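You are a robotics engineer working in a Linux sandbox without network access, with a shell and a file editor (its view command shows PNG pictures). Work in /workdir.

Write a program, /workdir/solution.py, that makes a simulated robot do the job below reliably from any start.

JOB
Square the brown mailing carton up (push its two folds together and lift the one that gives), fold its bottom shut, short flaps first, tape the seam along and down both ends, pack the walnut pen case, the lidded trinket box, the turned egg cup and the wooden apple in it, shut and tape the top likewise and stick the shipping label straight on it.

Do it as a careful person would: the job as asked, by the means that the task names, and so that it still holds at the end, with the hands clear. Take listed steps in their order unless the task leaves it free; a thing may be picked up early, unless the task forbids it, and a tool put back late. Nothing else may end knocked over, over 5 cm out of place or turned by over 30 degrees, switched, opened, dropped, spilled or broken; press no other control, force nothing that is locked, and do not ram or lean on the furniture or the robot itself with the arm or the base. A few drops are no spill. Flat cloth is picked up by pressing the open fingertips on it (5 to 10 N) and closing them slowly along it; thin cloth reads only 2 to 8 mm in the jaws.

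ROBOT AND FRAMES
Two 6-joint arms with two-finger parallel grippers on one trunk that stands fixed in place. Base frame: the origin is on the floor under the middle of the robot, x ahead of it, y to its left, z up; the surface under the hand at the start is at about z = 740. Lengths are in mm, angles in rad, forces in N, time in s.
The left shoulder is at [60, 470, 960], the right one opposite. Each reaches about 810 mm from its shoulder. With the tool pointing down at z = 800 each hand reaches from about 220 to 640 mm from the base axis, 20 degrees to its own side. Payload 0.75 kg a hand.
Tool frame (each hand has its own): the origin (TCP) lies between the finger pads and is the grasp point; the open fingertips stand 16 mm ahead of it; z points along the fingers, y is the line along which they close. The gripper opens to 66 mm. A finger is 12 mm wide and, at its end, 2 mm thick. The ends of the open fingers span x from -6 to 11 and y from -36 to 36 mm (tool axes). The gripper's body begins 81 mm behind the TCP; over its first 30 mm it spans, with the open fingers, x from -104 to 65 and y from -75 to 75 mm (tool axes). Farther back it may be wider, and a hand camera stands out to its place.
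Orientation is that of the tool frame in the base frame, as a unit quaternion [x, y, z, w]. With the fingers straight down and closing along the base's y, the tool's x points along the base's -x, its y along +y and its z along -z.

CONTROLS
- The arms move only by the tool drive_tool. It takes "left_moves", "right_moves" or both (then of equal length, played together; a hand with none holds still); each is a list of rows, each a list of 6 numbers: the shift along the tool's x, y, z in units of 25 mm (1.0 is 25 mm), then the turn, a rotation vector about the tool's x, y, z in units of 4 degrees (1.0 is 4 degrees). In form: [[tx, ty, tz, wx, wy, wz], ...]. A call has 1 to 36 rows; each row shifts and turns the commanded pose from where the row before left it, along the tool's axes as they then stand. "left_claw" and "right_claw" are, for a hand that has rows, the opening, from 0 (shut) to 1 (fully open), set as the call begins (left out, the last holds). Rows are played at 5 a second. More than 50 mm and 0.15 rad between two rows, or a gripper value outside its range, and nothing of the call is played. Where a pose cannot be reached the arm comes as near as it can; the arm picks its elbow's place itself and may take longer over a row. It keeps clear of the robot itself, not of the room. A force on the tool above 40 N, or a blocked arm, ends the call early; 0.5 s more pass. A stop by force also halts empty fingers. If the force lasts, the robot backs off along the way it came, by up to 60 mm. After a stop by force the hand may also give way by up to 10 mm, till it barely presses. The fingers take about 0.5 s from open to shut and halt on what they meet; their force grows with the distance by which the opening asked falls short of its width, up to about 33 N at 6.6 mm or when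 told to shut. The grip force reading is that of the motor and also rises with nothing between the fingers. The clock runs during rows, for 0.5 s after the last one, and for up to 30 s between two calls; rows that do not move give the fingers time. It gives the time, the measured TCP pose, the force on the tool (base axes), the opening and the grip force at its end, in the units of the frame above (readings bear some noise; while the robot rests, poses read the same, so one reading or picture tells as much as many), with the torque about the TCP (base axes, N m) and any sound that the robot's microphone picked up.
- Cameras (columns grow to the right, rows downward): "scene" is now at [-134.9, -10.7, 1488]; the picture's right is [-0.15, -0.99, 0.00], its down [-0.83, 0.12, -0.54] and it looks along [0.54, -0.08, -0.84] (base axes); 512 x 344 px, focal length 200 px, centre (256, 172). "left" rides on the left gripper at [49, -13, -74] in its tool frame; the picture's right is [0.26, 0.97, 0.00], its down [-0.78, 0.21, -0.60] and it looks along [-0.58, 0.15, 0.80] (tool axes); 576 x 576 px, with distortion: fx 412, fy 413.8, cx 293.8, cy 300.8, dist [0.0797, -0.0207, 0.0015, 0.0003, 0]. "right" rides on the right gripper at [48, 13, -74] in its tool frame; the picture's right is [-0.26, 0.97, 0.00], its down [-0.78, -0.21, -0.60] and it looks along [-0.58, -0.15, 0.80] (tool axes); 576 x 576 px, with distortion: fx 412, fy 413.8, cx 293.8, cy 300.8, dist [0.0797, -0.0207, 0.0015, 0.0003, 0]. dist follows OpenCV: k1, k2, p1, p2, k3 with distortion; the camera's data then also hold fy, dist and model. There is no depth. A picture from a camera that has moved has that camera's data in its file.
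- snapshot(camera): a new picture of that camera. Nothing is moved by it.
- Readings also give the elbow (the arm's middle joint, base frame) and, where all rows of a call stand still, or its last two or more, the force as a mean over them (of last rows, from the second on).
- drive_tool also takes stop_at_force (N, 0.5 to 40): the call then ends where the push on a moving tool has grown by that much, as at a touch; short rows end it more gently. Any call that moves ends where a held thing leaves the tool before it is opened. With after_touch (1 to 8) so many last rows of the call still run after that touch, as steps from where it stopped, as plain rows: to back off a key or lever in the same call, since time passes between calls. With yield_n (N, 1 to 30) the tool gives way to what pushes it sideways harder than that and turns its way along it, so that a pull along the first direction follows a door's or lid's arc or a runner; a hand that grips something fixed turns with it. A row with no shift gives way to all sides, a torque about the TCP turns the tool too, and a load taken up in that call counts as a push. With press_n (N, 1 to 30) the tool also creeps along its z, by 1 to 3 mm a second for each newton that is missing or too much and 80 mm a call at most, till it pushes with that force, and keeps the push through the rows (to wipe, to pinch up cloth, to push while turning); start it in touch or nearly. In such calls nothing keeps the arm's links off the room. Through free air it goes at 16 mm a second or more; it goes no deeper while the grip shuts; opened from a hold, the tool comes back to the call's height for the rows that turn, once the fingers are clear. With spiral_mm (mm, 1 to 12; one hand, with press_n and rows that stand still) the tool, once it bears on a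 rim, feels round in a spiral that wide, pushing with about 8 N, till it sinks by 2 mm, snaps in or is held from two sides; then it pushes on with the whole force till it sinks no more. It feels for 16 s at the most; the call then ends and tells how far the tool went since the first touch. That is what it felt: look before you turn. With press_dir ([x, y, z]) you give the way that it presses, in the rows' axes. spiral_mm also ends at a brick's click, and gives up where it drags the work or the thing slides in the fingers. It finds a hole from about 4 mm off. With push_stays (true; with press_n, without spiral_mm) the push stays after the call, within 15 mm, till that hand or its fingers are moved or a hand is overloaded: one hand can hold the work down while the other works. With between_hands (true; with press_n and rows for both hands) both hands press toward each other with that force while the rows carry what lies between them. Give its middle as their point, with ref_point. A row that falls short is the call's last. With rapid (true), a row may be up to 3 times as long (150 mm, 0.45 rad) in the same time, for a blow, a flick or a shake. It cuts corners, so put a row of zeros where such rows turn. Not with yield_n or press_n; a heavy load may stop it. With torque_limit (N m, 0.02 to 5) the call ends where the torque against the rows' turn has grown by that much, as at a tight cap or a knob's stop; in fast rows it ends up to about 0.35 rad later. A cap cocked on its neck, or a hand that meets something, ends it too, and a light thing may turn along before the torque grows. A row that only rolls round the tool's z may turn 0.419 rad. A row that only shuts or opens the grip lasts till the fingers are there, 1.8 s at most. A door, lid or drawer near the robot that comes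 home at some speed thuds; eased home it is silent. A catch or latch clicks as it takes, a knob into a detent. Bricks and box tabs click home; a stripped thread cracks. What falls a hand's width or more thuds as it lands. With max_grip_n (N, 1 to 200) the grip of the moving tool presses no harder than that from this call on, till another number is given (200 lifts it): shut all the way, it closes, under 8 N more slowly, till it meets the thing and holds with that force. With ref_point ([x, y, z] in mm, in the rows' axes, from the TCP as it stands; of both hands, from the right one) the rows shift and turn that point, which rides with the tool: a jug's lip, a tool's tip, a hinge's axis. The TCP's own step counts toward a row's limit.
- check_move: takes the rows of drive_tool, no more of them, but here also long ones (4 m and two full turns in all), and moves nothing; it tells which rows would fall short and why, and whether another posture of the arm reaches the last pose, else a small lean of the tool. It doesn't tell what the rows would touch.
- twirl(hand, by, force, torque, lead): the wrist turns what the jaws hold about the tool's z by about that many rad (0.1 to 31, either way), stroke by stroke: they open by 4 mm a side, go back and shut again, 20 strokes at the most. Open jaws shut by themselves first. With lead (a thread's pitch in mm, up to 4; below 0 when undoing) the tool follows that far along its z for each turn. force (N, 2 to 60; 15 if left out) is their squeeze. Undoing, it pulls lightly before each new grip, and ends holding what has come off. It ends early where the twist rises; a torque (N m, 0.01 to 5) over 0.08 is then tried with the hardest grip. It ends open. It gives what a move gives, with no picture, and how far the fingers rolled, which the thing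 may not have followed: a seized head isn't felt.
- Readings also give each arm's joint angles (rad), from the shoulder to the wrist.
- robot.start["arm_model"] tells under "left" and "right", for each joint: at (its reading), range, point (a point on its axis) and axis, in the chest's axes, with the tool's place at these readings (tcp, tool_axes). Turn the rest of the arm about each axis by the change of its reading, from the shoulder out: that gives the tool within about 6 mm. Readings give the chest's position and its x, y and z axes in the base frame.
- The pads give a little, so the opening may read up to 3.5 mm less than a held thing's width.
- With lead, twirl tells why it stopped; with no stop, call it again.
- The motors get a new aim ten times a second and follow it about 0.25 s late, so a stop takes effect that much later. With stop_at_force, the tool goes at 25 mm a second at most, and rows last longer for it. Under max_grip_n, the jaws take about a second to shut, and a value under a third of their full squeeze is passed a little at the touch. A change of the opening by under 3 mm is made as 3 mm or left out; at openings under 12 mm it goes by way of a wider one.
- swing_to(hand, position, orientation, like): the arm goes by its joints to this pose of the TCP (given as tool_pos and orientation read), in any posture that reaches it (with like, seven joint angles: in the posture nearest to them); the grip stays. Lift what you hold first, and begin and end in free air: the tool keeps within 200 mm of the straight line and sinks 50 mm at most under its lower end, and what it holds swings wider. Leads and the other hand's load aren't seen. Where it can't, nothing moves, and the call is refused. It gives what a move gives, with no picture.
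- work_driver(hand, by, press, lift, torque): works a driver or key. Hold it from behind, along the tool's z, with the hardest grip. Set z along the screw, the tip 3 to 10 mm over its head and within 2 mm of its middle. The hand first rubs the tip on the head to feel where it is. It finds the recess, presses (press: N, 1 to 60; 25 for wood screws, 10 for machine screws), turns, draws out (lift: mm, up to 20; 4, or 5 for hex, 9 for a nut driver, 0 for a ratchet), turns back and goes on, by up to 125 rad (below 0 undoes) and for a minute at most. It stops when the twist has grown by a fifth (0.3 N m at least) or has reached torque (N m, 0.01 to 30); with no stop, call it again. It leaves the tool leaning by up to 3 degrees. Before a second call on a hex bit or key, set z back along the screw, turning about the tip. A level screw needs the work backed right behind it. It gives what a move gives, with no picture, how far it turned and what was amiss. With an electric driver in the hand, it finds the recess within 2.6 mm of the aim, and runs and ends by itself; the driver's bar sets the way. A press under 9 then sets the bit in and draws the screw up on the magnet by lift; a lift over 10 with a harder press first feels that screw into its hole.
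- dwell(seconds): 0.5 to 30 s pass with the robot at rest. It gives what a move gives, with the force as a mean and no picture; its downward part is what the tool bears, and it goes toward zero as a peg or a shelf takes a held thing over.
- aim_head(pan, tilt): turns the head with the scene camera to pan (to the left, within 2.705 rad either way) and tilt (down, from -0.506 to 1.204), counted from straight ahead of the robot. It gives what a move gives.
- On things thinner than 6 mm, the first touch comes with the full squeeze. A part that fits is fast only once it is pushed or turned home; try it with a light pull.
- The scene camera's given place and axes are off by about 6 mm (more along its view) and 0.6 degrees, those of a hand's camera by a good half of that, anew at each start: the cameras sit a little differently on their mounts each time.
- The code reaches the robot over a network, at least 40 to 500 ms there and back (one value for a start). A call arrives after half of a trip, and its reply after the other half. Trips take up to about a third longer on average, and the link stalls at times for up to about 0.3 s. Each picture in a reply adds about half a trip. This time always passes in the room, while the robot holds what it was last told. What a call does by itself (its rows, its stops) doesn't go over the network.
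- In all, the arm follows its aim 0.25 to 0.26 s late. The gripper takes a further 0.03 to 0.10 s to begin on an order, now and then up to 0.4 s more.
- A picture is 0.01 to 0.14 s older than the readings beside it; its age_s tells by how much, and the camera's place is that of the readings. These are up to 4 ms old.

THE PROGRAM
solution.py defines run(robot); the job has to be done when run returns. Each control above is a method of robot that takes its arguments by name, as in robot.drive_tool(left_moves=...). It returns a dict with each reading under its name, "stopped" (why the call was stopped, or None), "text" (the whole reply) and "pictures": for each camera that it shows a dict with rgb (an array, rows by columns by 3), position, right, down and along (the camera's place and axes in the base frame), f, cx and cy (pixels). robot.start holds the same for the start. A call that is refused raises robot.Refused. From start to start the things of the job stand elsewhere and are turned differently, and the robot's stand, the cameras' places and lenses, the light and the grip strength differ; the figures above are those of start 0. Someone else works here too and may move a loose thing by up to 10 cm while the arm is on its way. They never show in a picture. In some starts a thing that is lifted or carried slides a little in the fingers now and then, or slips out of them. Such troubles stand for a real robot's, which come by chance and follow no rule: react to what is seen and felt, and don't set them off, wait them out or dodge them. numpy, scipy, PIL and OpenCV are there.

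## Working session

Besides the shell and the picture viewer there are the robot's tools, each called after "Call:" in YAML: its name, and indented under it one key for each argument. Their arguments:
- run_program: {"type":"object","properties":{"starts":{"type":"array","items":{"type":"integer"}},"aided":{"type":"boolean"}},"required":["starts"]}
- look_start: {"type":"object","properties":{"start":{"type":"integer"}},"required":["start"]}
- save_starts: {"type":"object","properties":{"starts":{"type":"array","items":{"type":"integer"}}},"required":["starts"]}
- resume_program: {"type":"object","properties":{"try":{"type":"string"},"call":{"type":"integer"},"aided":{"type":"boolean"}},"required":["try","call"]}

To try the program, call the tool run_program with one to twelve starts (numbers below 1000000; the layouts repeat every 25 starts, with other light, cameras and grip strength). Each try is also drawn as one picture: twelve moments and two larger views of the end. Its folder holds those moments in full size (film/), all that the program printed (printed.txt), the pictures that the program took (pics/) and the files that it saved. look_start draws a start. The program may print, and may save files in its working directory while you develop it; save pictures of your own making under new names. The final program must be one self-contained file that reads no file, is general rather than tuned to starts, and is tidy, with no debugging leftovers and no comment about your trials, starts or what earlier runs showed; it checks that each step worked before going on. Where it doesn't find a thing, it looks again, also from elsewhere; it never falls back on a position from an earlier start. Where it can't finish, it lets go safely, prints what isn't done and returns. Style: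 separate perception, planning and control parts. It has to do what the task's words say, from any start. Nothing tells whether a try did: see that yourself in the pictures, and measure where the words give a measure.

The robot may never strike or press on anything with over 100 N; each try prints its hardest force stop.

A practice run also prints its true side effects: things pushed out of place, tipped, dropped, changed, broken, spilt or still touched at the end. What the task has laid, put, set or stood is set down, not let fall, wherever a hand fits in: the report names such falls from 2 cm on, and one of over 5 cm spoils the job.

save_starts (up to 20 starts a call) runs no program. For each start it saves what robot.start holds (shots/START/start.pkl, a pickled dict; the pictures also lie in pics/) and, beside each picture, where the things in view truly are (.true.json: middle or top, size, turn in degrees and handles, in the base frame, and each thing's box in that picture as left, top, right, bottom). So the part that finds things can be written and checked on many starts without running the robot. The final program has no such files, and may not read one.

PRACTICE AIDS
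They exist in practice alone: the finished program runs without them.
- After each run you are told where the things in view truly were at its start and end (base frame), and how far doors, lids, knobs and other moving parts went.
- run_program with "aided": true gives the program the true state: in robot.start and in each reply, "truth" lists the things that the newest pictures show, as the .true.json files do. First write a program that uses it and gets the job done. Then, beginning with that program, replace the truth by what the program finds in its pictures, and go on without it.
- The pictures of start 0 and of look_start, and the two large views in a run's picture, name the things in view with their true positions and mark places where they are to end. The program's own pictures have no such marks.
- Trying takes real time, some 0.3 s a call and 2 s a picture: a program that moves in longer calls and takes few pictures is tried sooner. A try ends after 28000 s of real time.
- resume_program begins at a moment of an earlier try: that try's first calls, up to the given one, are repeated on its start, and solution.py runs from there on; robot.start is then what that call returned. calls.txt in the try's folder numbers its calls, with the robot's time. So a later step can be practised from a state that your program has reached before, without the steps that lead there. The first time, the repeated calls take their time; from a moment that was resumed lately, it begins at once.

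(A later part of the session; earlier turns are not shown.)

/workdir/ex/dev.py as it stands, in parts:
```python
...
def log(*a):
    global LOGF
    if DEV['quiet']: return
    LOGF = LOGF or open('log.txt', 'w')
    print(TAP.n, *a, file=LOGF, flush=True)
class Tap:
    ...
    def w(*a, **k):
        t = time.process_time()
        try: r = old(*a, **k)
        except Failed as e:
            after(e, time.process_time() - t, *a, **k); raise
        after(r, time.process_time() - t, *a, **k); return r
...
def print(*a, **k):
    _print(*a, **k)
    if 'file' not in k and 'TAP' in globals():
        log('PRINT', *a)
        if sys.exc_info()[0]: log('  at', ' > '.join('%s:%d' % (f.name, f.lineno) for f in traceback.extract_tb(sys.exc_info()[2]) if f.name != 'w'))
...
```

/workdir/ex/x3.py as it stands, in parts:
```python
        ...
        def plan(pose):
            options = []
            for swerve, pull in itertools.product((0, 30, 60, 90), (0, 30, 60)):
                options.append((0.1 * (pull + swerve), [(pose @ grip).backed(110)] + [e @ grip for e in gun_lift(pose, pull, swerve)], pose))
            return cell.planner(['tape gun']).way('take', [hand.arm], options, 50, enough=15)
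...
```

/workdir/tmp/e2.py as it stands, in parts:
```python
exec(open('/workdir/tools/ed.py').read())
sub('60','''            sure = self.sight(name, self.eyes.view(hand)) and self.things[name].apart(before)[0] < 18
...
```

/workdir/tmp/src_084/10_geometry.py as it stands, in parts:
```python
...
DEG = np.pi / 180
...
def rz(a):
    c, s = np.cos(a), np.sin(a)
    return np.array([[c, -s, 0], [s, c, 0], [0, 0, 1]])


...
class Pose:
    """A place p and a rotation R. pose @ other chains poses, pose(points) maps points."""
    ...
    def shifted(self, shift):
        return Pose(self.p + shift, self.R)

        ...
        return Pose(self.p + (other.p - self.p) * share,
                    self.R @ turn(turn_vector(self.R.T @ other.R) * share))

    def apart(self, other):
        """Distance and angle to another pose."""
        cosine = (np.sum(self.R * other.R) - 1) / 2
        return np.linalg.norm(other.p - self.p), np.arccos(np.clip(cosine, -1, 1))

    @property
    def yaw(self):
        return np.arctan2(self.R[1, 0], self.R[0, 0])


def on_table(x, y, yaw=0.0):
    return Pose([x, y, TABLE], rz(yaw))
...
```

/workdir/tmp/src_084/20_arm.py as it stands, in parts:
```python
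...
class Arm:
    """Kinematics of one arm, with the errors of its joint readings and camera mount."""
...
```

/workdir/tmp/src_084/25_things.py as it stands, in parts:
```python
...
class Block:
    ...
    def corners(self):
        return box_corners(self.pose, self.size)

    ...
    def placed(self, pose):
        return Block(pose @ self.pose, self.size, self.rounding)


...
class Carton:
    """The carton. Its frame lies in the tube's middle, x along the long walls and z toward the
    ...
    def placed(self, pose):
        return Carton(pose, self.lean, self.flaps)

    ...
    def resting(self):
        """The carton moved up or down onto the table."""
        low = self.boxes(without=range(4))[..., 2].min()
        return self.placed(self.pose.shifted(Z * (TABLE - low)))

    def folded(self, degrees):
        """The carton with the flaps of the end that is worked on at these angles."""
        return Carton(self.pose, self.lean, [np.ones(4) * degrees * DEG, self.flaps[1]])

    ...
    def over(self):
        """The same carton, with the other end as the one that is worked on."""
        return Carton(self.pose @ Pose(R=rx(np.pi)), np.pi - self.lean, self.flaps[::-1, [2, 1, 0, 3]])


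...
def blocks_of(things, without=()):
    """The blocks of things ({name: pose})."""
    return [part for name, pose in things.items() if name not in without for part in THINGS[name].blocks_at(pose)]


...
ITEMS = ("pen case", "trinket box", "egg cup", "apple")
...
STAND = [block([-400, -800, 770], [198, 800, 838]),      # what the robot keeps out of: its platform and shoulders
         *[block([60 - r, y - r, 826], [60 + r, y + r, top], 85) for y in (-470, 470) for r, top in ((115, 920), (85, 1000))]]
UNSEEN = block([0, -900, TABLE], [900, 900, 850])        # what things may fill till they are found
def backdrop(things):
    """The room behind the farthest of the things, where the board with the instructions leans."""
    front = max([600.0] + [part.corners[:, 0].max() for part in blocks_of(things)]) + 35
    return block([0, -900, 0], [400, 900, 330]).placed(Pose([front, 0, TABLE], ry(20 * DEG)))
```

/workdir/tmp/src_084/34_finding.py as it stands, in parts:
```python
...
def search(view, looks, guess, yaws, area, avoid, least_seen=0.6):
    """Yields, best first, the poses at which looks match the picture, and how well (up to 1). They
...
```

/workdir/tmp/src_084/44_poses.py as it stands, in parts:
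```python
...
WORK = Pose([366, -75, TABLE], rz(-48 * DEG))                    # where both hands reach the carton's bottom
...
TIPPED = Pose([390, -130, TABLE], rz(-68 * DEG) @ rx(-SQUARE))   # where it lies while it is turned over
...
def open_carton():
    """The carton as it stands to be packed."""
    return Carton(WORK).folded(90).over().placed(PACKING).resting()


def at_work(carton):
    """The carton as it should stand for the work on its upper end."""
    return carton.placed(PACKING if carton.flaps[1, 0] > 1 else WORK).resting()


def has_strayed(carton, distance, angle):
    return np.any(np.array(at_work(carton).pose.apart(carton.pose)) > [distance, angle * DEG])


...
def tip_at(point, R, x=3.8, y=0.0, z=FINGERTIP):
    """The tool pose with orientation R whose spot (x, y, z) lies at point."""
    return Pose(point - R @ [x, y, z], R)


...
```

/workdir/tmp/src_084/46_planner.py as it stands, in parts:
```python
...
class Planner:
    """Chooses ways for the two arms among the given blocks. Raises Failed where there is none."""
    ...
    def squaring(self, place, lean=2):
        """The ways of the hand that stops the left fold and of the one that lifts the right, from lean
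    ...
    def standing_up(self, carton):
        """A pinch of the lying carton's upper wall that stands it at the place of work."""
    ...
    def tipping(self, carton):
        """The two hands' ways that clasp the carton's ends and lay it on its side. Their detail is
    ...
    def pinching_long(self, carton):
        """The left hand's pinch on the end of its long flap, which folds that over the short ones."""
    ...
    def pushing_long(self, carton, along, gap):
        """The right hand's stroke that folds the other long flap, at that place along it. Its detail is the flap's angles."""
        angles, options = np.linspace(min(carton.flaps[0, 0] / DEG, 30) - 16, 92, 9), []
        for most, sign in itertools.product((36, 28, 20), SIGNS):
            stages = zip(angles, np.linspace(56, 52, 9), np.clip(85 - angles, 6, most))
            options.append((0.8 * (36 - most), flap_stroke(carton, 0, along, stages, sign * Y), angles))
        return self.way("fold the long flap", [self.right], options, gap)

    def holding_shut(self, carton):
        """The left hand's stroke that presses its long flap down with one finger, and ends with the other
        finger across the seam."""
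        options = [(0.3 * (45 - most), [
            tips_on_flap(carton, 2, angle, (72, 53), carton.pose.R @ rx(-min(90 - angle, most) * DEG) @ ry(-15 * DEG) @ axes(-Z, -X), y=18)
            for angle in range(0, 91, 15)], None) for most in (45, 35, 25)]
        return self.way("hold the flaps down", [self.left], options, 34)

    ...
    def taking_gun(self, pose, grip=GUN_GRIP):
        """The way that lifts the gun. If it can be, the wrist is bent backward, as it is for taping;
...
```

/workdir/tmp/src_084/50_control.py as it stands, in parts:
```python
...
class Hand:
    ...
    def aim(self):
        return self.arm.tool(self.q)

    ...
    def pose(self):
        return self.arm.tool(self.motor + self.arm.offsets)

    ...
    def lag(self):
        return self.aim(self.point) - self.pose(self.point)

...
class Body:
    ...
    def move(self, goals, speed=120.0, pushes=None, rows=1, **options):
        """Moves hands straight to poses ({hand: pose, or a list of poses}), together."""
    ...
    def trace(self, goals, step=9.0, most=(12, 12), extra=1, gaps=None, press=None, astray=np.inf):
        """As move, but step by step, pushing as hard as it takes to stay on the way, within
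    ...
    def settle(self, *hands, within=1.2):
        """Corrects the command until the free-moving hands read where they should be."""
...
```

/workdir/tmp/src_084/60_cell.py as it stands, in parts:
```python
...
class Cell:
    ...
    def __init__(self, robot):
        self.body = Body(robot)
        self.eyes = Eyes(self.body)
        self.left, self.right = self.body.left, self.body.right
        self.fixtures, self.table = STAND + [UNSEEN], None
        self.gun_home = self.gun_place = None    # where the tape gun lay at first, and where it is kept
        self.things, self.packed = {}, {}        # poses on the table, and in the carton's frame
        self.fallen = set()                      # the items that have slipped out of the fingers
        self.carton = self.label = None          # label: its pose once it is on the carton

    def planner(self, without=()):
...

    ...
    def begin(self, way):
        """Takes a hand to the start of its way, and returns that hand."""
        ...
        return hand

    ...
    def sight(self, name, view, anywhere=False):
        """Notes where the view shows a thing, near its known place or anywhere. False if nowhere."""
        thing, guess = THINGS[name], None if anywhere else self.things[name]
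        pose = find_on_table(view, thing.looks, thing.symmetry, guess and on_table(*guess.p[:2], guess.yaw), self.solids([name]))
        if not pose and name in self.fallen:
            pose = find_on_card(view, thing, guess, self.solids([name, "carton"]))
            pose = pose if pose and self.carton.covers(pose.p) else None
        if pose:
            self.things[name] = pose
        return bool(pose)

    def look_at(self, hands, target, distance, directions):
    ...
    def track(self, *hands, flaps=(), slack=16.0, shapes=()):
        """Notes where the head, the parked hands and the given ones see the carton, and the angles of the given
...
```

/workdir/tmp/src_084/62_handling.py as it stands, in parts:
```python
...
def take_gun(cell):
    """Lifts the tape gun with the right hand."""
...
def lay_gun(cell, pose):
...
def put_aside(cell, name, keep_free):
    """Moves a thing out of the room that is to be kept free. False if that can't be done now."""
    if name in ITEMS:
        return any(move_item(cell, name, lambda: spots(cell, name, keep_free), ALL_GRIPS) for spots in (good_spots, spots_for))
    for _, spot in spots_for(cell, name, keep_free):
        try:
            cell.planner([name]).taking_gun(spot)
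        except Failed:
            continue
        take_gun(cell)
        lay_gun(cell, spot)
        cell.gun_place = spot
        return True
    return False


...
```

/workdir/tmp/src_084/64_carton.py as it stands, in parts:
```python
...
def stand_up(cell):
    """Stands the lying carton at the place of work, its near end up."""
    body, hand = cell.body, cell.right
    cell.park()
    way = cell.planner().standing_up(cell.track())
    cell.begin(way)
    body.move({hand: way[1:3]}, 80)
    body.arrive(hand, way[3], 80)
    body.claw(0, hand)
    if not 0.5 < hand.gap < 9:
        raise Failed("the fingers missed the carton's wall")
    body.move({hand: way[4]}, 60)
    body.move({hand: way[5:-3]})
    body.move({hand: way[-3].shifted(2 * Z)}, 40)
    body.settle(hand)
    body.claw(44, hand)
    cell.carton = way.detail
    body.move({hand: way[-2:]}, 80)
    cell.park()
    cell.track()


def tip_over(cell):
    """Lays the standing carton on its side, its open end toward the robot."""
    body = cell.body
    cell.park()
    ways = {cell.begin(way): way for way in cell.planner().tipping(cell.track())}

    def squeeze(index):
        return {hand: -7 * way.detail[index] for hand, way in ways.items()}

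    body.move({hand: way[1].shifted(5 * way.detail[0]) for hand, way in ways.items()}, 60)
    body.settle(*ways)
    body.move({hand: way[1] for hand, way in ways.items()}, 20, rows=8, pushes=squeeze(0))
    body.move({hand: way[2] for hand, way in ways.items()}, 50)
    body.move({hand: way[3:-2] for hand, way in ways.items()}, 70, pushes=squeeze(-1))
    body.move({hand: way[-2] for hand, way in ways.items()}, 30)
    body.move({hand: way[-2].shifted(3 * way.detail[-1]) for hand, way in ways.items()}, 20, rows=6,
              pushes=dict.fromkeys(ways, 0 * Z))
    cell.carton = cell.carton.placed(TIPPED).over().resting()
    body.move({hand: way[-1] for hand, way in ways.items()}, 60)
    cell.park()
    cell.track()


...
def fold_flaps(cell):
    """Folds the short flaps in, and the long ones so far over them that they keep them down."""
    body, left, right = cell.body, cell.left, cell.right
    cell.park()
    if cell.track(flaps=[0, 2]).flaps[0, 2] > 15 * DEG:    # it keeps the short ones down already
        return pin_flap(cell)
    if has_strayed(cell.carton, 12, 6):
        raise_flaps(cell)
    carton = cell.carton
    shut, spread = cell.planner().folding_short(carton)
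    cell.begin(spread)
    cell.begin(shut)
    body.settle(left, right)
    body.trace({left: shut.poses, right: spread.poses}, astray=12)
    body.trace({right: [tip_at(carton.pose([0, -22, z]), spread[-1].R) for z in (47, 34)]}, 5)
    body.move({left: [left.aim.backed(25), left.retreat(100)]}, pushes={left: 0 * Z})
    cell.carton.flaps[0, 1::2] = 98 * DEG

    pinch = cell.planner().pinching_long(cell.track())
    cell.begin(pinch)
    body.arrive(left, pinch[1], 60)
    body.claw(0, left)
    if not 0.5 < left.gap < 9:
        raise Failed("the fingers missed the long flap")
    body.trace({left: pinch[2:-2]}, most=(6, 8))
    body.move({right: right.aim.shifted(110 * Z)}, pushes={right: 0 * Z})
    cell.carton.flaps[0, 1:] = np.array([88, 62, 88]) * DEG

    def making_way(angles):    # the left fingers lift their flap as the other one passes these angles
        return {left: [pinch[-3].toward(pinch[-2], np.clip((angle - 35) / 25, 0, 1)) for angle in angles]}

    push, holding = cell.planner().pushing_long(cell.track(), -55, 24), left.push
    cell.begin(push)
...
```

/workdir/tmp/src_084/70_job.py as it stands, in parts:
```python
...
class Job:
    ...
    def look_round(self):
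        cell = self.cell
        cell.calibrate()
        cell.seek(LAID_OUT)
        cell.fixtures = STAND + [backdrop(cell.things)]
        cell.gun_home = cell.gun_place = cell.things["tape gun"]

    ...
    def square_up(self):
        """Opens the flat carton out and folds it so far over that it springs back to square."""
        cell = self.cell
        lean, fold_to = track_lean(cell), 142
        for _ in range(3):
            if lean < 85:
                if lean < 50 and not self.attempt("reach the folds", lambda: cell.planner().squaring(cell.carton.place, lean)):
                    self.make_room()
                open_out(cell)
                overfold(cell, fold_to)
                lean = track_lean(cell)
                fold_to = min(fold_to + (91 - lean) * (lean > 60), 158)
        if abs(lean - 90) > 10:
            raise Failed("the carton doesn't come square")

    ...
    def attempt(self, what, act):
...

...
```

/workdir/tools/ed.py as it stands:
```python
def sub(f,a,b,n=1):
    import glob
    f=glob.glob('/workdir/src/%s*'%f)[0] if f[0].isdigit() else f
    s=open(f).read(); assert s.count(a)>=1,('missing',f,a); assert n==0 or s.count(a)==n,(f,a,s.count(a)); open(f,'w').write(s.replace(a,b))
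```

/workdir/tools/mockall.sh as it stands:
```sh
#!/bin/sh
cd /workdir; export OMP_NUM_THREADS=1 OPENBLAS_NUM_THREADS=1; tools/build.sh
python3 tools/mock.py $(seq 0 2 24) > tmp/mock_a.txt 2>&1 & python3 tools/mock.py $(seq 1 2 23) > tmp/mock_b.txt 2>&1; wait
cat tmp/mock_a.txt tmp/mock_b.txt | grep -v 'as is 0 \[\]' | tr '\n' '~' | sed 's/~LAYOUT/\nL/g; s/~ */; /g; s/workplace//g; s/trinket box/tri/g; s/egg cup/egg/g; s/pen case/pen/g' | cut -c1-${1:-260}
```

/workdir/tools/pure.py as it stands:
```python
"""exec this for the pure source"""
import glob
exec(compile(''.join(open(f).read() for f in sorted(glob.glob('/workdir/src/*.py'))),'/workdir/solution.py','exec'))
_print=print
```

```bash
cd /workdir && sed -n 150,215p src/25_things.py; sed -n 1,125p src/30_camera.py
```

```text
PEN_CASE = block([-72, -20, 0], [72, 20, 26])
LABEL, FEEDER_TOP = block([-50, -30, -0.2], [50, 30, 0]), 75.0
HANDLE = block([-153, -27, 15], [-24, -6, 43])
ROLLER, ROLLER_RADIUS = np.array([141.5, -50.7, 29.0]), 12.0
ROLL, ROLL_RADIUS = np.array([36, 9.5, 29.0]), 54.0
GUN_CENTRE, GUN_WEIGHT = np.array([25, 0, 29.0]), 5.0
THINGS = {
    "tape gun": Thing([block([-154, -28, 13], [-20, -5, 45]), block([-19, -46, 0], [91, 64, 56], 54),
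                       block([60, -63, 0], [154, -20, 56])],
                      {"red": [HANDLE.corners, lathe([(37, 53)], 36, 9.5)],
                       "tape": [lathe([(54, 5), (54, 53)], 36, 9.5)]}, 2 * np.pi, 21),
    "label": Thing([block([-27, -61, 0], [94, 61, FEEDER_TOP]), LABEL.placed(Pose(Z * FEEDER_TOP))],
                   {"white": [LABEL.corners + Z * FEEDER_TOP]}, 2 * np.pi),
    "peeled label": Thing([block([-50, -32, -24], [54, 32, 10])], {"white": [LABEL.corners]}, 2 * np.pi),
    "trinket box": round_item(52, 43, "purple", [[(25, 0), (26, 27), (23, 34), (4, 43)]], 22, 9),
    "apple": round_item(54, 41, "orange", [[(13, 0), (23, 7), (27, 19), (24, 31), (15, 38)]], 19, 8),
    "pen case": Thing([PEN_CASE], {"walnut": [PEN_CASE.corners]}, np.pi, 40, 19, 8),
    "egg cup": round_item(44, 42, "pale", [[(19, 0), (19, 4), (8, 14)], [(8, 12), (18, 24), (22, 42)]], 39, 13)}
ITEMS = ("pen case", "trinket box", "egg cup", "apple")
LAID_OUT = ("tape gun", "label", "trinket box", "apple", "pen case", "egg cup")
GUN = THINGS["tape gun"]

TABLE_TOP = block([-400, -1500, 600], [1500, 1500, TABLE])
STAND = [block([-400, -800, 770], [198, 800, 838]),      # what the robot keeps out of: its platform and shoulders
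         *[block([60 - r, y - r, 826], [60 + r, y + r, top], 85) for y in (-470, 470) for r, top in ((115, 920), (85, 1000))]]
UNSEEN = block([0, -900, TABLE], [900, 900, 850])        # what things may fill till they are found


def backdrop(things):
    """The room behind the farthest of the things, where the board with the instructions leans."""
    front = max([600.0] + [part.corners[:, 0].max() for part in blocks_of(things)]) + 35
    return block([0, -900, 0], [400, 900, 330]).placed(Pose([front, 0, TABLE], ry(20 * DEG)))
# ======================================================================================
# Perception: cameras and outlines
# ======================================================================================


class View:
    """A picture with the pose of its camera (x right, y down, z along the view). gains balance
    the camera's colours; hidden marks the pixels that aren't to be trusted."""

    def __init__(self, picture, hand=None, motor=None, gains=1.0):
        self.rgb = np.asarray(picture["rgb"])
        self.hand, self.motor = hand, motor
        u, _, v = np.linalg.svd(np.column_stack([picture[k] for k in ("right", "down", "along")]))
        self.pose = Pose(picture["position"], u @ v)
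        self.focal = np.array([picture["f"], picture.get("fy", picture["f"])], float)
        self.centre = np.array([picture["cx"], picture["cy"]]) - 0.5
        self.dist = np.array(picture.get("dist", np.zeros(5)), float)
        self.size = np.array(self.rgb.shape[1::-1])
        self.hidden = np.zeros(self.rgb.shape[:2], np.uint8)
        self.balance(gains)

    def balance(self, gains):
        self.smooth = cv2.GaussianBlur((self.rgb * gains).astype(np.float32), (0, 0), 0.7)
        red, green, blue = cv2.split(self.smooth)
        total = red + green + blue + 20
        self.warmth, self.greenness = (red - blue) / total, (green - (red + blue) / 2) / total
        self.brightness = total / 395

    def likeness(self, colour):
        """An image that is positive where the picture has that colour. Wood "on card" is told from that by its hue."""
        warm, green, bright = self.warmth, self.greenness, self.brightness
        if colour.endswith(" on card"):
            hue = green - 0.075 * warm if colour.startswith("pale") else -green - 0.03 * warm
            return np.minimum(self.likeness(colour.split()[0]), cv2.GaussianBlur(hue, (0, 0), 1.5 if self.hand else 0.5) / 0.007)
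        return {"card": lambda: (warm - 0.075) / 0.1,
                "table": lambda: -(warm + 0.02) / 0.04,
                "red": lambda: np.minimum((-green - 0.07) / 0.08, (warm - 0.14) / 0.1),
                "tape": lambda: np.minimum((warm - 0.2) / 0.08, (green + 0.3) / 0.1),
                "purple": lambda: np.minimum((-green - 0.04) / 0.04, (0.2 - warm) / 0.06),
                "orange": lambda: np.minimum((warm - 0.15) / 0.1, (green + 0.08) / 0.04),
                "walnut": lambda: np.minimum((warm - 0.03) / 0.08, (green + 0.05) / 0.03),
                "pale": lambda: np.minimum.reduce([(warm - 0.035) / 0.05, (0.2 - warm) / 0.05,
                                                   (green + 0.02) / 0.03, (bright - 0.6) / 0.2]),
                "white": lambda: np.minimum((bright - 1.15) / 0.5, (0.1 - warm) / 0.05)}[colour]()

    def hide(self, balls):
        """Marks what balls (x, y, z, radius) cover as hidden."""
        local = (balls[:, :3] - self.pose.p) @ self.pose.R
        distance = np.linalg.norm(local, axis=1)
        ahead = local[:, 2] > 0.35 * distance
        radii = self.focal[0] * balls[ahead, 3] * distance[ahead] / local[ahead, 2] ** 2 + 2
        for pixel, radius in zip(self.project(balls[ahead, :3]), radii):
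            cv2.circle(self.hidden, tuple(np.round(pixel).astype(int).tolist()), int(radius), 1, -1)

    def hide_fingers(self, tool, gap):
        """Marks the fingers of the hand that carries the camera as hidden."""
        for side in (-1, 1):
            pixels = self.project(tool((FINGER + Y * gap / 2) * [1, side, 1]))
            self.hidden |= filled(self.hidden.shape, [pixels])

    def project(self, points, pose=None):
        pose = pose or self.pose
        local = (np.asarray(points, float) - pose.p) @ pose.R
        xy = np.clip(local[..., :2] / np.maximum(local[..., 2:], 1.0), -3, 3)
        x, y = xy[..., 0], xy[..., 1]
        k1, k2, p1, p2, _ = self.dist
        r = np.minimum(x * x + y * y, 2.0)
        gain = 1 + k1 * r + k2 * r * r
        bent = np.stack([x * gain + 2 * p1 * x * y + p2 * (r + 2 * x * x),
                         y * gain + p1 * (r + 2 * y * y) + 2 * p2 * x * y], axis=-1)
        return bent * self.focal + self.centre

    def rays(self, pixels):
        pixels = np.asarray(pixels, float)
        flat = ((pixels - self.centre) / self.focal).reshape(-1, 1, 2)
        xy = cv2.undistortPoints(flat, np.eye(3), self.dist).reshape(pixels.shape)
        return np.concatenate([xy, np.ones_like(xy[..., :1])], axis=-1) @ self.pose.R.T

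    def at_height(self, pixels, z):
        rays = self.rays(pixels)
        return self.pose.p + rays * ((z - self.pose.p[2]) / rays[..., 2:])

    def holds(self, pixels, margin=0):
        return np.all((pixels >= margin) & (pixels <= self.size - 1 - margin), axis=-1)

    def sample(self, image, pixels):
        pixels = np.asarray(pixels, np.float32)
        grid = pixels.reshape(-1, 1, 2) if pixels.ndim == 2 else pixels
        values = cv2.remap(image, grid, None, cv2.INTER_LINEAR, borderMode=cv2.BORDER_REPLICATE)
        return values[:, 0] if pixels.ndim == 2 else values

    def covered(self, solids):
        """The mask of the pixels that convex solids (arrays of points) cover."""
        ahead = [points[self.ahead(points)] for points in solids]
        return filled(self.hidden.shape, [self.project(points) for points in ahead if len(points)])

    def ahead(self, points):
        """The indices of a solid's points that lie before the camera; of a box, all or none."""
        indices = np.flatnonzero((points - self.pose.p) @ self.pose.R[:, 2] > 20)
        return indices[:len(indices) * (len(indices) >= 8)]

    def from_above(self, image, z, low, high, cell):
        """The image as it lies on the plane at height z, rows along x, and where it is seen."""
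        x, y = np.meshgrid(np.arange(low[0], high[0], cell), np.arange(low[1], high[1], cell),
                           indexing="ij")
        points = np.stack([x, y, np.full_like(x, z)], axis=-1)
        pixels = self.project(points)
        seen = self.holds(pixels) & ((points - self.pose.p) @ self.pose.R[:, 2] > 20)
        return self.sample(image, pixels), seen & (self.sample(self.hidden, pixels) == 0)


def filled(shape, point_sets):
    """A mask with the convex hull of each set of pixels filled."""
    mask = np.zeros(shape, np.uint8)
    for pixels in point_sets:
        cv2.fillConvexPoly(mask, cv2.convexHull(np.round(pixels * 8).astype(np.int32)), 1, shift=3)
    return mask


class Outline:
    """Points on the common outline of convex solids in one view, and where the picture has
    them. Points that are hidden, or that lie in the mask avoid, are left out."""

    def __init__(self, view, solids, avoid=0):
        self.view, corners, rows, middles = view, np.concatenate(solids), [], []
```

```bash
cd /workdir && cat > tmp/su.py <<'E'
import glob,re,os,sys,numpy as np
V=lambda s:np.array([float(x) for x in s.split()])
for pat in sys.argv[1:]:
  out=[]
  for d in sorted(glob.glob('/workdir/runs/%s_start*'%pat)):
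    on=False
    for l in open(d+'/log.txt'):
        if 'WAY stand the carton' in l: on=True; seq=[]
        elif on and ('TRACK' in l or 'PRINT' in l):
            on=False
            k=[i for i,s in enumerate(seq) if s[0]=='claw']
            if len(k)>=1: out.append(os.path.basename(d)[9:]+':'+','.join('%.0f/%.0f'%s[1:] for s in seq[k[0]+2:(k[1] if len(k)>1 else None)]))
        elif on:
            g=re.search(r' t\d+ (\w+):.*\| r \[.*?\] lag \[(.*?)\] F \[(.*?)\]',l)
            if g: seq.append((g[1],V(g[2])[2],V(g[3])[2]))
  print('  '.join(out))
E
python3 tmp/su.py 083 084; grep -n "def standing_up" -A26 src/46_planner.py
```

```text
100:3/-4,-2/3,-2/4,-1/4,-1/13  100:4/-2,-3/10,-3/15,-3/16,-3/13,-3/18  101:2/-2,-0/0,-1/0  101:4/-2,1/8,1/-1,1/-1,-0/-2  102:2/-2,0/1,-0/0  102:3/-1,1/11,1/2,1/5,1/1,1/0  103:3/-1,-0/0  103:4/-1,1/7,1/4,1/-2,1/-2,-0/-1  105:3/-2,-5/2,-4/6,-4/8,-4/12,-4/8  105:6/-1,-1/13,-1/5,-1/12,-1/9,-1/14  106:0/-2,-2/1,0/5,0/0,0/-2  106:6/-2,1/9,1/8,1/5,1/-1,0/1  108:3/-3,0/2,-0/2,-0/0  108:5/-1,3/4,3/1,1/-3  109:0/-1,-4/2,-3/2,-3/9,-3/12,-3/10  109:5/-2,0/10,0/1,0/3,0/1,0/1  110:5/-2,2/1,1/1,-7/-3,2/8,1/-1  110:4/0,-0/8,-0/12  111:3/-1,2/1,2/-2,2/-1,1/-2,-1/0  111:5/-2,3/4,3/-1,2/-1,-0/-3  114:4/-2,-1/3,-1/4,-1/6,-1/2,-1/3  114:2/0,-0/7  119:4/-1,-2/2,-2/3,-1/2,-1/9,-1/7  119:6/-1,2/13,2/4,1/2,-1/-2,1/1
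104:4/-2,-2/2,-2/1,-2/4,-2/4,-2/4  104:4/-1,-2/11,-1/0,-2/14,-2/10,-2/17  107:4/-1,-2/3,-2/3,-1/2,-1/0,-0/5  107:4/0,-2/13,-2/8,-2/11,-2/13,-2/14  112:4/-2,1/1,0/0,1/0,1/0,-1/-1  112:3/-2,0/5  113:2/-2,1/2,-1/1,-0/2  113:6/-1,-0/8,0/8,0/0  115:2/-3,-2/2,-1/2,-2/2,-1/4,-1/4  115:7/-1,1/9,1/6,1/4,1/2,1/-1  116:6/-2,-2/3,-0/4  116:4/-2,2/4,1/-1,1/-2  117:7/-1,-1/3,-0/3,-1/0,-1/0,-0/-1  118:3/-2,-3/3,-2/4,-2/4,-1/5,-1/14  118:6/-1,1/8,1/5,1/2  120:3/-2,-2/2,-2/3,-1/6,-1/9,-2/3  120:5/-1,-5/15,-5/12,-5/16,-5/21,-5/24  122:4/-2,-1/2,-2/3,-2/2,-1/5,-1/7  122:4/-1,-2/12,-2/13,-2/7,-2/3,-2/5  123:6/-1,-6/7,-6/17,-6/15,-6/18,-6/26  124:2/-2,-1/2,-1/3,-1/3,-0/11,0/4  124:5/0,0/13,-0/1,-0/5
54:    def standing_up(self, carton):
55-        """A pinch of the lying carton's upper wall that stands it at the place of work."""
56-        goal = at_work(carton)
57-        path, options = carry_path(carton, goal, [45, 45, 45, 42, 38, 32, 26, 20, 16]), []
58-        for more, sign in itertools.product((0, 5), SIGNS):
59-            grip = carton.placed(Pose()).hinge(2) @ Pose([0, 0, -3], axes(-Z, sign * X))
60-            poses = (drawn_back(carton.pose @ grip, ((105, 36 + more), (50, 27 + more), (25, 16 + more)), -carton.pose.R[:, 0])
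61-                     + [pose @ grip for pose in path]
62-                     + drawn_back(goal.pose @ grip, ((50, 10), (105, 25)), goal.pose.R[:, 0]))
63-            options.append((3 * more, poses, goal))
64-        return self.way("stand the carton up", [self.right], options, 56)
65-
66-    def tipping(self, carton):
67-        """The two hands' ways that clasp the carton's ends and lay it on its side. Their detail is
68-        the outward direction of the wall at each pose."""
69-        path, ways = carry_path(carton, carton.placed(TIPPED).resting(), [22] * 9), []
70-        for arm, end in ((self.left, -1), (self.right, 1)):
71-            options = []
72-            for roll, first, last in itertools.product(range(0, 360, 30), *[(0, -14, 14)] * 2):
73-                tilts = np.interp(np.arange(len(path)), [1, len(path) - 2], [first, last]) * DEG
74-                toward = rx(roll * DEG) @ Y
75-                poses = [pose @ tip_at(np.array([end * END, -24, 26]),
76-                                       axes(np.sin(tilt) * toward - end * np.cos(tilt) * X, toward),
77-                                       x=3.8 + 4.6 * np.clip(tilt / 0.1, -1, 1))
78-                         for pose, tilt in zip(path, tilts)]
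79-                options.append((0.1 * abs(first - last), [poses[0].backed(25)] + poses + [poses[-1].backed(25)],
80-                                [end * pose.R[:, 0] for pose in path]))
```

```bash
cd /workdir && cat > tmp/t1.py <<'E'
exec(open('/workdir/tools/pure.py').read())
L,R=Arm('left'),Arm('right')
P=Planner(L,R,STAND+[backdrop({})])
for name,base in (('bottom',at_work(Carton(WORK))),('top',open_carton())):
  for dx,dy,yaw in ((0,0,0),(-30,-12,8),(-15,10,0),(10,10,-8)):
    row=''
    for A,B in ((0,10),(0,15),(0,25),(15,15),(40,25),(40,40),(25,0)):
        c=base.placed(Pose(base.pose.p+[dx,dy,0],rz(yaw*DEG)@base.pose.R)).folded(np.array([A,60,B,60]))
        r=''
        for f in (P.raising,P.folding_short):
            try: r+='%d,'%min(w.room for w in f(c))
            except Failed as e: r+='X,'
        row+=' (%d,%d):%s'%(A,B,r)
    print(name,dx,dy,yaw,row)
E
python3 tmp/t1.py
```

```text
bottom 0 0 0  (0,10):10,7, (0,15):8,7, (0,25):4,7, (15,15):8,3, (40,25):X,X, (40,40):X,X, (25,0):4,X,
bottom -30 -12 8  (0,10):10,7, (0,15):8,7, (0,25):4,7, (15,15):8,3, (40,25):X,X, (40,40):X,X, (25,0):4,X,
bottom -15 10 0  (0,10):10,7, (0,15):8,7, (0,25):4,7, (15,15):8,3, (40,25):X,X, (40,40):X,X, (25,0):4,X,
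bottom 10 10 -8  (0,10):10,X, (0,15):8,X, (0,25):4,X, (15,15):8,X, (40,25):X,X, (40,40):X,X, (25,0):4,X,
top 0 0 0  (0,10):10,7, (0,15):8,7, (0,25):4,7, (15,15):8,3, (40,25):X,X, (40,40):X,X, (25,0):4,X,
top -30 -12 8  (0,10):10,7, (0,15):8,7, (0,25):4,7, (15,15):8,3, (40,25):X,X, (40,40):X,X, (25,0):4,X,
top -15 10 0  (0,10):10,7, (0,15):8,7, (0,25):4,7, (15,15):8,3, (40,25):X,X, (40,40):X,X, (25,0):4,X,
top 10 10 -8  (0,10):10,X, (0,15):8,X, (0,25):4,X, (15,15):8,X, (40,25):X,X, (40,40):X,X, (25,0):4,X,
```

```bash
cd /workdir && cat > tmp/t1.py <<'E'
exec(open('/workdir/tools/pure.py').read())
L,R=Arm('left'),Arm('right')
P=Planner(L,R,STAND+[backdrop({})])
for name,base in (('bottom',at_work(Carton(WORK))),('top',open_carton())):
  for yaw in (-6,-3,0,6):
    row=''
    for a in range(0,360,45):
        c=base.placed(Pose(base.pose.p+12*rz(a*DEG)[:,0],rz(yaw*DEG)@base.pose.R))
        r=''
        for f,fl,sh in ((P.folding_short,[0,0,0,0],0),(lambda c:[P.pinching_long(c)],[0,98,0,98],1),(lambda c:[P.pushing_long(c,-55,24)],[0,88,62,88],1),(lambda c:[P.pushing_long(c,68,44)],[40,88,62,88],1),(lambda c:[P.holding_shut(c)],[90,88,25,88],1)):
            try: f(c.placed(c.pose@Pose([-14*sh,-5*sh,0])).folded(np.array(fl))); r+='.'
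            except Failed as e: r+='X'
        row+=' %d:%s'%(a,r)
    print(name,yaw,row)
E
python3 tmp/t1.py; sed -n 1,53p src/46_planner.py
```

```text
bottom -6  0:..... 45:..... 90:..... 135:..... 180:..... 225:..... 270:..... 315:.....
bottom -3  0:..... 45:..... 90:..... 135:..... 180:..... 225:..... 270:..... 315:.....
bottom 0  0:..... 45:..... 90:..... 135:..... 180:..... 225:..... 270:..... 315:.....
bottom 6  0:..... 45:..... 90:..... 135:..... 180:..... 225:..... 270:..... 315:.....
top -6  0:X.... 45:X.... 90:X.... 135:X.... 180:X.... 225:X.... 270:X.... 315:X....
top -3  0:X.... 45:X.... 90:..... 135:..... 180:..... 225:..... 270:..... 315:X....
top 0  0:..... 45:..... 90:..... 135:.X... 180:.X... 225:.X... 270:..... 315:.....
top 6  0:..... 45:..... 90:..... 135:.X... 180:.X... 225:.X... 270:..... 315:.....
# ======================================================================================
# Planning: the hands' ways for each part of the job
# ======================================================================================


class Planner:
    """Chooses ways for the two arms among the given blocks. Raises Failed where there is none."""

    def __init__(self, left, right, blocks):
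        self.left, self.right, self.blocks = left, right, list(blocks)

    def way(self, what, arms, options, gap, parts=(), carried=(), enough=25.0):
        """The best of options (cost, poses, detail) for one of the arms, clear of parts too."""
        room, options = Room(self.blocks + list(parts)), list(options)
        ways = [best_way(arm, options, gap, room, carried, enough) for arm in arms]
        if not any(ways):
            raise Failed(f"there is no room or reach to {what}")
        return max(filter(None, ways), key=lambda way: min(way.room, enough) - way.cost)

    def viewing(self, arms, target, distance, directions, parts):
        """A pose, if there is one, from which a hand's camera sees target, in one of the directions from it."""
        ways = []
        for arm in arms:
            options = [(k, [looking(arm, target + distance * unit(direction), target, up, 22 * DEG)], None)
                       for k, direction in enumerate(directions) for up in (Z, X, -X, Y, -Y)
                       if abs(unit(direction) @ up) < 0.95]
            ways.append(best_way(arm, options, FULL_GAP, Room(self.blocks + parts), enough=40))
        return max(filter(None, ways), key=lambda way: min(way.room, 40) - way.cost, default=None)

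    # ---- the carton

    def sliding(self, start, goal, lean=FLAT_LEAN):
        """The open fingertips that press the carton flat and take it from start to goal: on its middle, or to
        turn it, on its end."""
        x, across = (75 + SHORT * np.cos(lean), X) if start.apart(goal)[1] > DEG else (SHORT / 2, Y)
        spots = [tip_at(np.array([x, 0, 11]), axes(-Z, sign * across)) for sign in SIGNS]
        options = [(0, [(start @ spot).backed(55 + SHORT * np.sin(lean)), start @ spot, goal @ spot], None) for spot in spots]
        return self.way("slide the carton", [self.right, self.left], options, FULL_GAP)

    def squaring(self, place, lean=2):
        """The ways of the hand that stops the left fold and of the one that lifts the right, from lean
        on. They cost the more, the longer the lever is on which the soft first joint has to push."""
        stop = [stop_pose(place, lean, 18, 70), stop_pose(place, lean), stop_pose(place, 90), stop_pose(place, 90).backed(170)]
        first = fold_pose(place, lean).shifted(8 * place.R[:, 0])
        lift = ([first.shifted(70 * Z), first] + [fold_pose(place, each) for each in (25, 50, 78) if each > lean]
                + [fold_pose(place, 78, 5), fold_pose(place, 90, 35)] + [overfold_pose(place, each) for each in (90, 115, 145)])
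        ways = []
        for what, arm, poses, gap in (("stop the left fold", self.left, stop, 0),
                                      ("lift the right fold", self.right, lift, FULL_GAP)):
            lever = abs((poses[1].p - arm.shoulder) @ place.R[:, 1])
            ways.append(self.way(what, [arm], [(0.4 * max(lever - 375, 0), poses, None)], gap))
        return ways
```

```bash
cd /workdir && grep -n "class Failed" -A4 src/*.py | cut -c1-150; cat > tmp/e3.py <<'E'
exec(open('/workdir/tools/ed.py').read())
sub('46','''class Planner:
''','''def possible(plan, *arguments):
    """Whether plan finds a way."""
    try:
        plan(*arguments)
        return True
    except Failed:
        return False


class Planner:
''')
sub('62','''        try:
            cell.planner([name]).taking_gun(spot)
        except Failed:
            continue
        take_gun(cell)
        lay_gun(cell, spot)
        cell.gun_place = spot
        return True
''','''        if possible(cell.planner([name]).taking_gun, spot):
            take_gun(cell)
            lay_gun(cell, spot)
            cell.gun_place = spot
            return True
''')
sub('70','not self.attempt("reach the folds", lambda: cell.planner().squaring(cell.carton.place, lean))','not possible(cell.planner().squaring, cell.carton.place, lean)')
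sub('64','if has_strayed(cell.carton, 12, 6):','if has_strayed(cell.carton, 12, 6) or not possible(cell.planner().folding_short, cell.carton):')
sub('64','''    body.trace({right: [tip_at(carton.pose([0, -22, z]), spread[-1].R) for z in (47, 34)]}, 5)
''','''    dragged = -4 if cell.packed else -9    # how far the fingertips take the carton along meanwhile
    body.trace({right: [tip_at(carton.pose([dragged, -22, z]), spread[-1].R) for z in (47, 34)]}, 5)
''')
sub('64','body.trace({left: pinch[2:-2]}, most=(6, 8))','body.trace({left: pinch[2:-2]}, most=(6, 8), astray=12)')
sub('64','''    way = cell.planner().standing_up(cell.track())
''','''    if cell.track(shapes=[at_work(cell.carton)]).stands:
        return
    way = cell.planner().standing_up(cell.carton)
''')
sub('64','''    body.move({hand: way[-3].shifted(2 * Z)}, 40)
    body.settle(hand)
''','''    body.move({hand: way[-3].shifted(3 * Z)}, 40)
    body.move({hand: hand.aim.shifted(max(-hand.lag[2], 0) * Z)}, 40)    # no deeper than the table lets it
''')
sub('64','''    ways = {cell.begin(way): way for way in cell.planner().tipping(cell.track())}
''','''    if not cell.track(shapes=[tipped(cell.carton)]).stands:
        return
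    ways = {cell.begin(way): way for way in cell.planner().tipping(cell.carton)}
''')
sub('64','cell.carton = cell.carton.placed(TIPPED).over().resting()','cell.carton = tipped(cell.carton)')
sub('44','''def has_strayed(''','''def tipped(carton):
    """The standing carton once it is laid on its side, with its lower end as the one that is worked on."""
    return carton.placed(TIPPED).over().resting()


def has_strayed(''')
sub('25','''    @property
    def place(self):''','''    @property
    def stands(self):
        return self.pose.R[2, 2] > 0.5

    @property
    def place(self):''')
sub('60','''        if pose:
            self.things[name] = pose
        return bool(pose)
''','''        if pose is None or pose.p[0] > self.rear:    # farther back it is a drawing on the board
            return False
        self.things[name] = pose
        return True
''')
sub('60','self.fixtures, self.table = STAND + [UNSEEN], None','self.fixtures, self.table, self.rear = STAND + [UNSEEN], None, np.inf')
sub('70','''        cell.fixtures = STAND + [backdrop(cell.things)]
''','''        cell.rear = max(600.0, *(part.corners[:, 0].max() for part in blocks_of(cell.things))) + 35
        cell.fixtures = STAND + [backdrop(cell.rear)]
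''')
sub('25','''def backdrop(things):
    """The room behind the farthest of the things, where the board with the instructions leans."""
    front = max([600.0] + [part.corners[:, 0].max() for part in blocks_of(things)]) + 35
''','''def backdrop(front):
    """The room behind x = front, where the board with the instructions leans."""
''')
E
python3 tmp/e3.py; grep -n "backdrop" tools/*.py ex/dev.py | cut -c1-160; grep -n "def at_work" -A4 src/44_poses.py; grep -n "def carry_path" -A12 src/*.py | cut -c1-170
```

```text
src/10_geometry.py:22:class Failed(Exception):
src/10_geometry.py-23-    """A step could not be done, or its check did not pass."""
src/10_geometry.py-24-
src/10_geometry.py-25-
src/10_geometry.py-26-def unit(v):
26:def at_work(carton):
27-    """The carton as it should stand for the work on its upper end."""
28-    return carton.placed(PACKING if carton.flaps[1, 0] > 1 else WORK).resting()
29-
30-
src/44_poses.py:119:def carry_path(carton, goal, lifts):
src/44_poses.py-120-    """The carton's poses on its way to goal, its lowest corner lifts above the table meanwhile."""
src/44_poses.py-121-    corners = carton.placed(Pose()).boxes().reshape(-1, 3)
src/44_poses.py-122-    between = [carton.pose.toward(goal.pose, share) for share in np.linspace(0, 1, len(lifts))]
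src/44_poses.py-123-    return ([carton.pose] + [pose.shifted(Z * (TABLE + lift - pose(corners)[:, 2].min()))
src/44_poses.py-124-                             for pose, lift in zip(between, lifts)] + [goal.pose])
src/44_poses.py-125-
src/44_poses.py-126-
src/44_poses.py-127-def drawn_back(pose, stages, axis):
src/44_poses.py-128-    """The pose drawn back and leant about its fingertips, for each of stages (distance, lean)."""
src/44_poses.py-129-    return [pose.backed(back).turned(axis * lean * DEG, pose.backed(back)(FINGERTIP * Z)) for back, lean in stages]
src/44_poses.py-130-
src/44_poses.py-131-
```

```bash
cd /workdir && cat > tmp/e4.py <<'E'
exec(open('/workdir/tools/ed.py').read())
sub('60','if pose is None or pose.p[0] > self.rear:    # farther back it is a drawing on the board','if pose is None or name in ITEMS and pose.p[0] > self.rear:    # that would be a drawing on the board')
E
python3 tmp/e4.py; grep -n "sight\|def track" tools/mock.py ex/dev.py | cut -c1-170; time tools/mockall.sh 400 | awk '{print $1,$2,$(NF-8),$(NF-7),$(NF-6)}' | tr '\n' '|'
```

```text
tools/mock.py:68:def sight(c,name,view,anywhere=False):
tools/mock.py:70:def track(c,*h,**k):
tools/mock.py:72:Cell.calibrate,Cell.sight,Cell.track=calibrate_,sight,track
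ex/dev.py:100:def _sight(r, t, c, name, view, *a, **k):
ex/dev.py:123:wrap_(Body, 'follow', _follow); wrap_(Cell, 'sight', _sight); wrap_(Cell, 'track', _track); wrap_(Cell, 'calibrate', _cal)
LAYOUT 0; OK calls 636|L 2; OK calls 676|L 4; OK calls 645|L 6; OK calls 638|L 8; OK calls 640|L 10; OK calls 642|L 12; OK calls 663|L 14; OK calls 635|L 16; OK calls 631|L 18; OK calls 665|L 20; OK calls 621|L 22; OK calls 654|L 24; OK calls 624|L 1; OK calls 656|L 3; OK calls 677|L 5; OK calls 646|L 7; OK calls 646|L 9; OK calls 631|L 11; OK calls 644|L 13; OK calls 648|L 15; OK calls 643|L 17; OK calls 620|L 19; OK calls 678|L 21; OK calls 637|L 23; OK calls 641|
real	4m0.686s
user	7m49.099s
sys	0m5.246s
```

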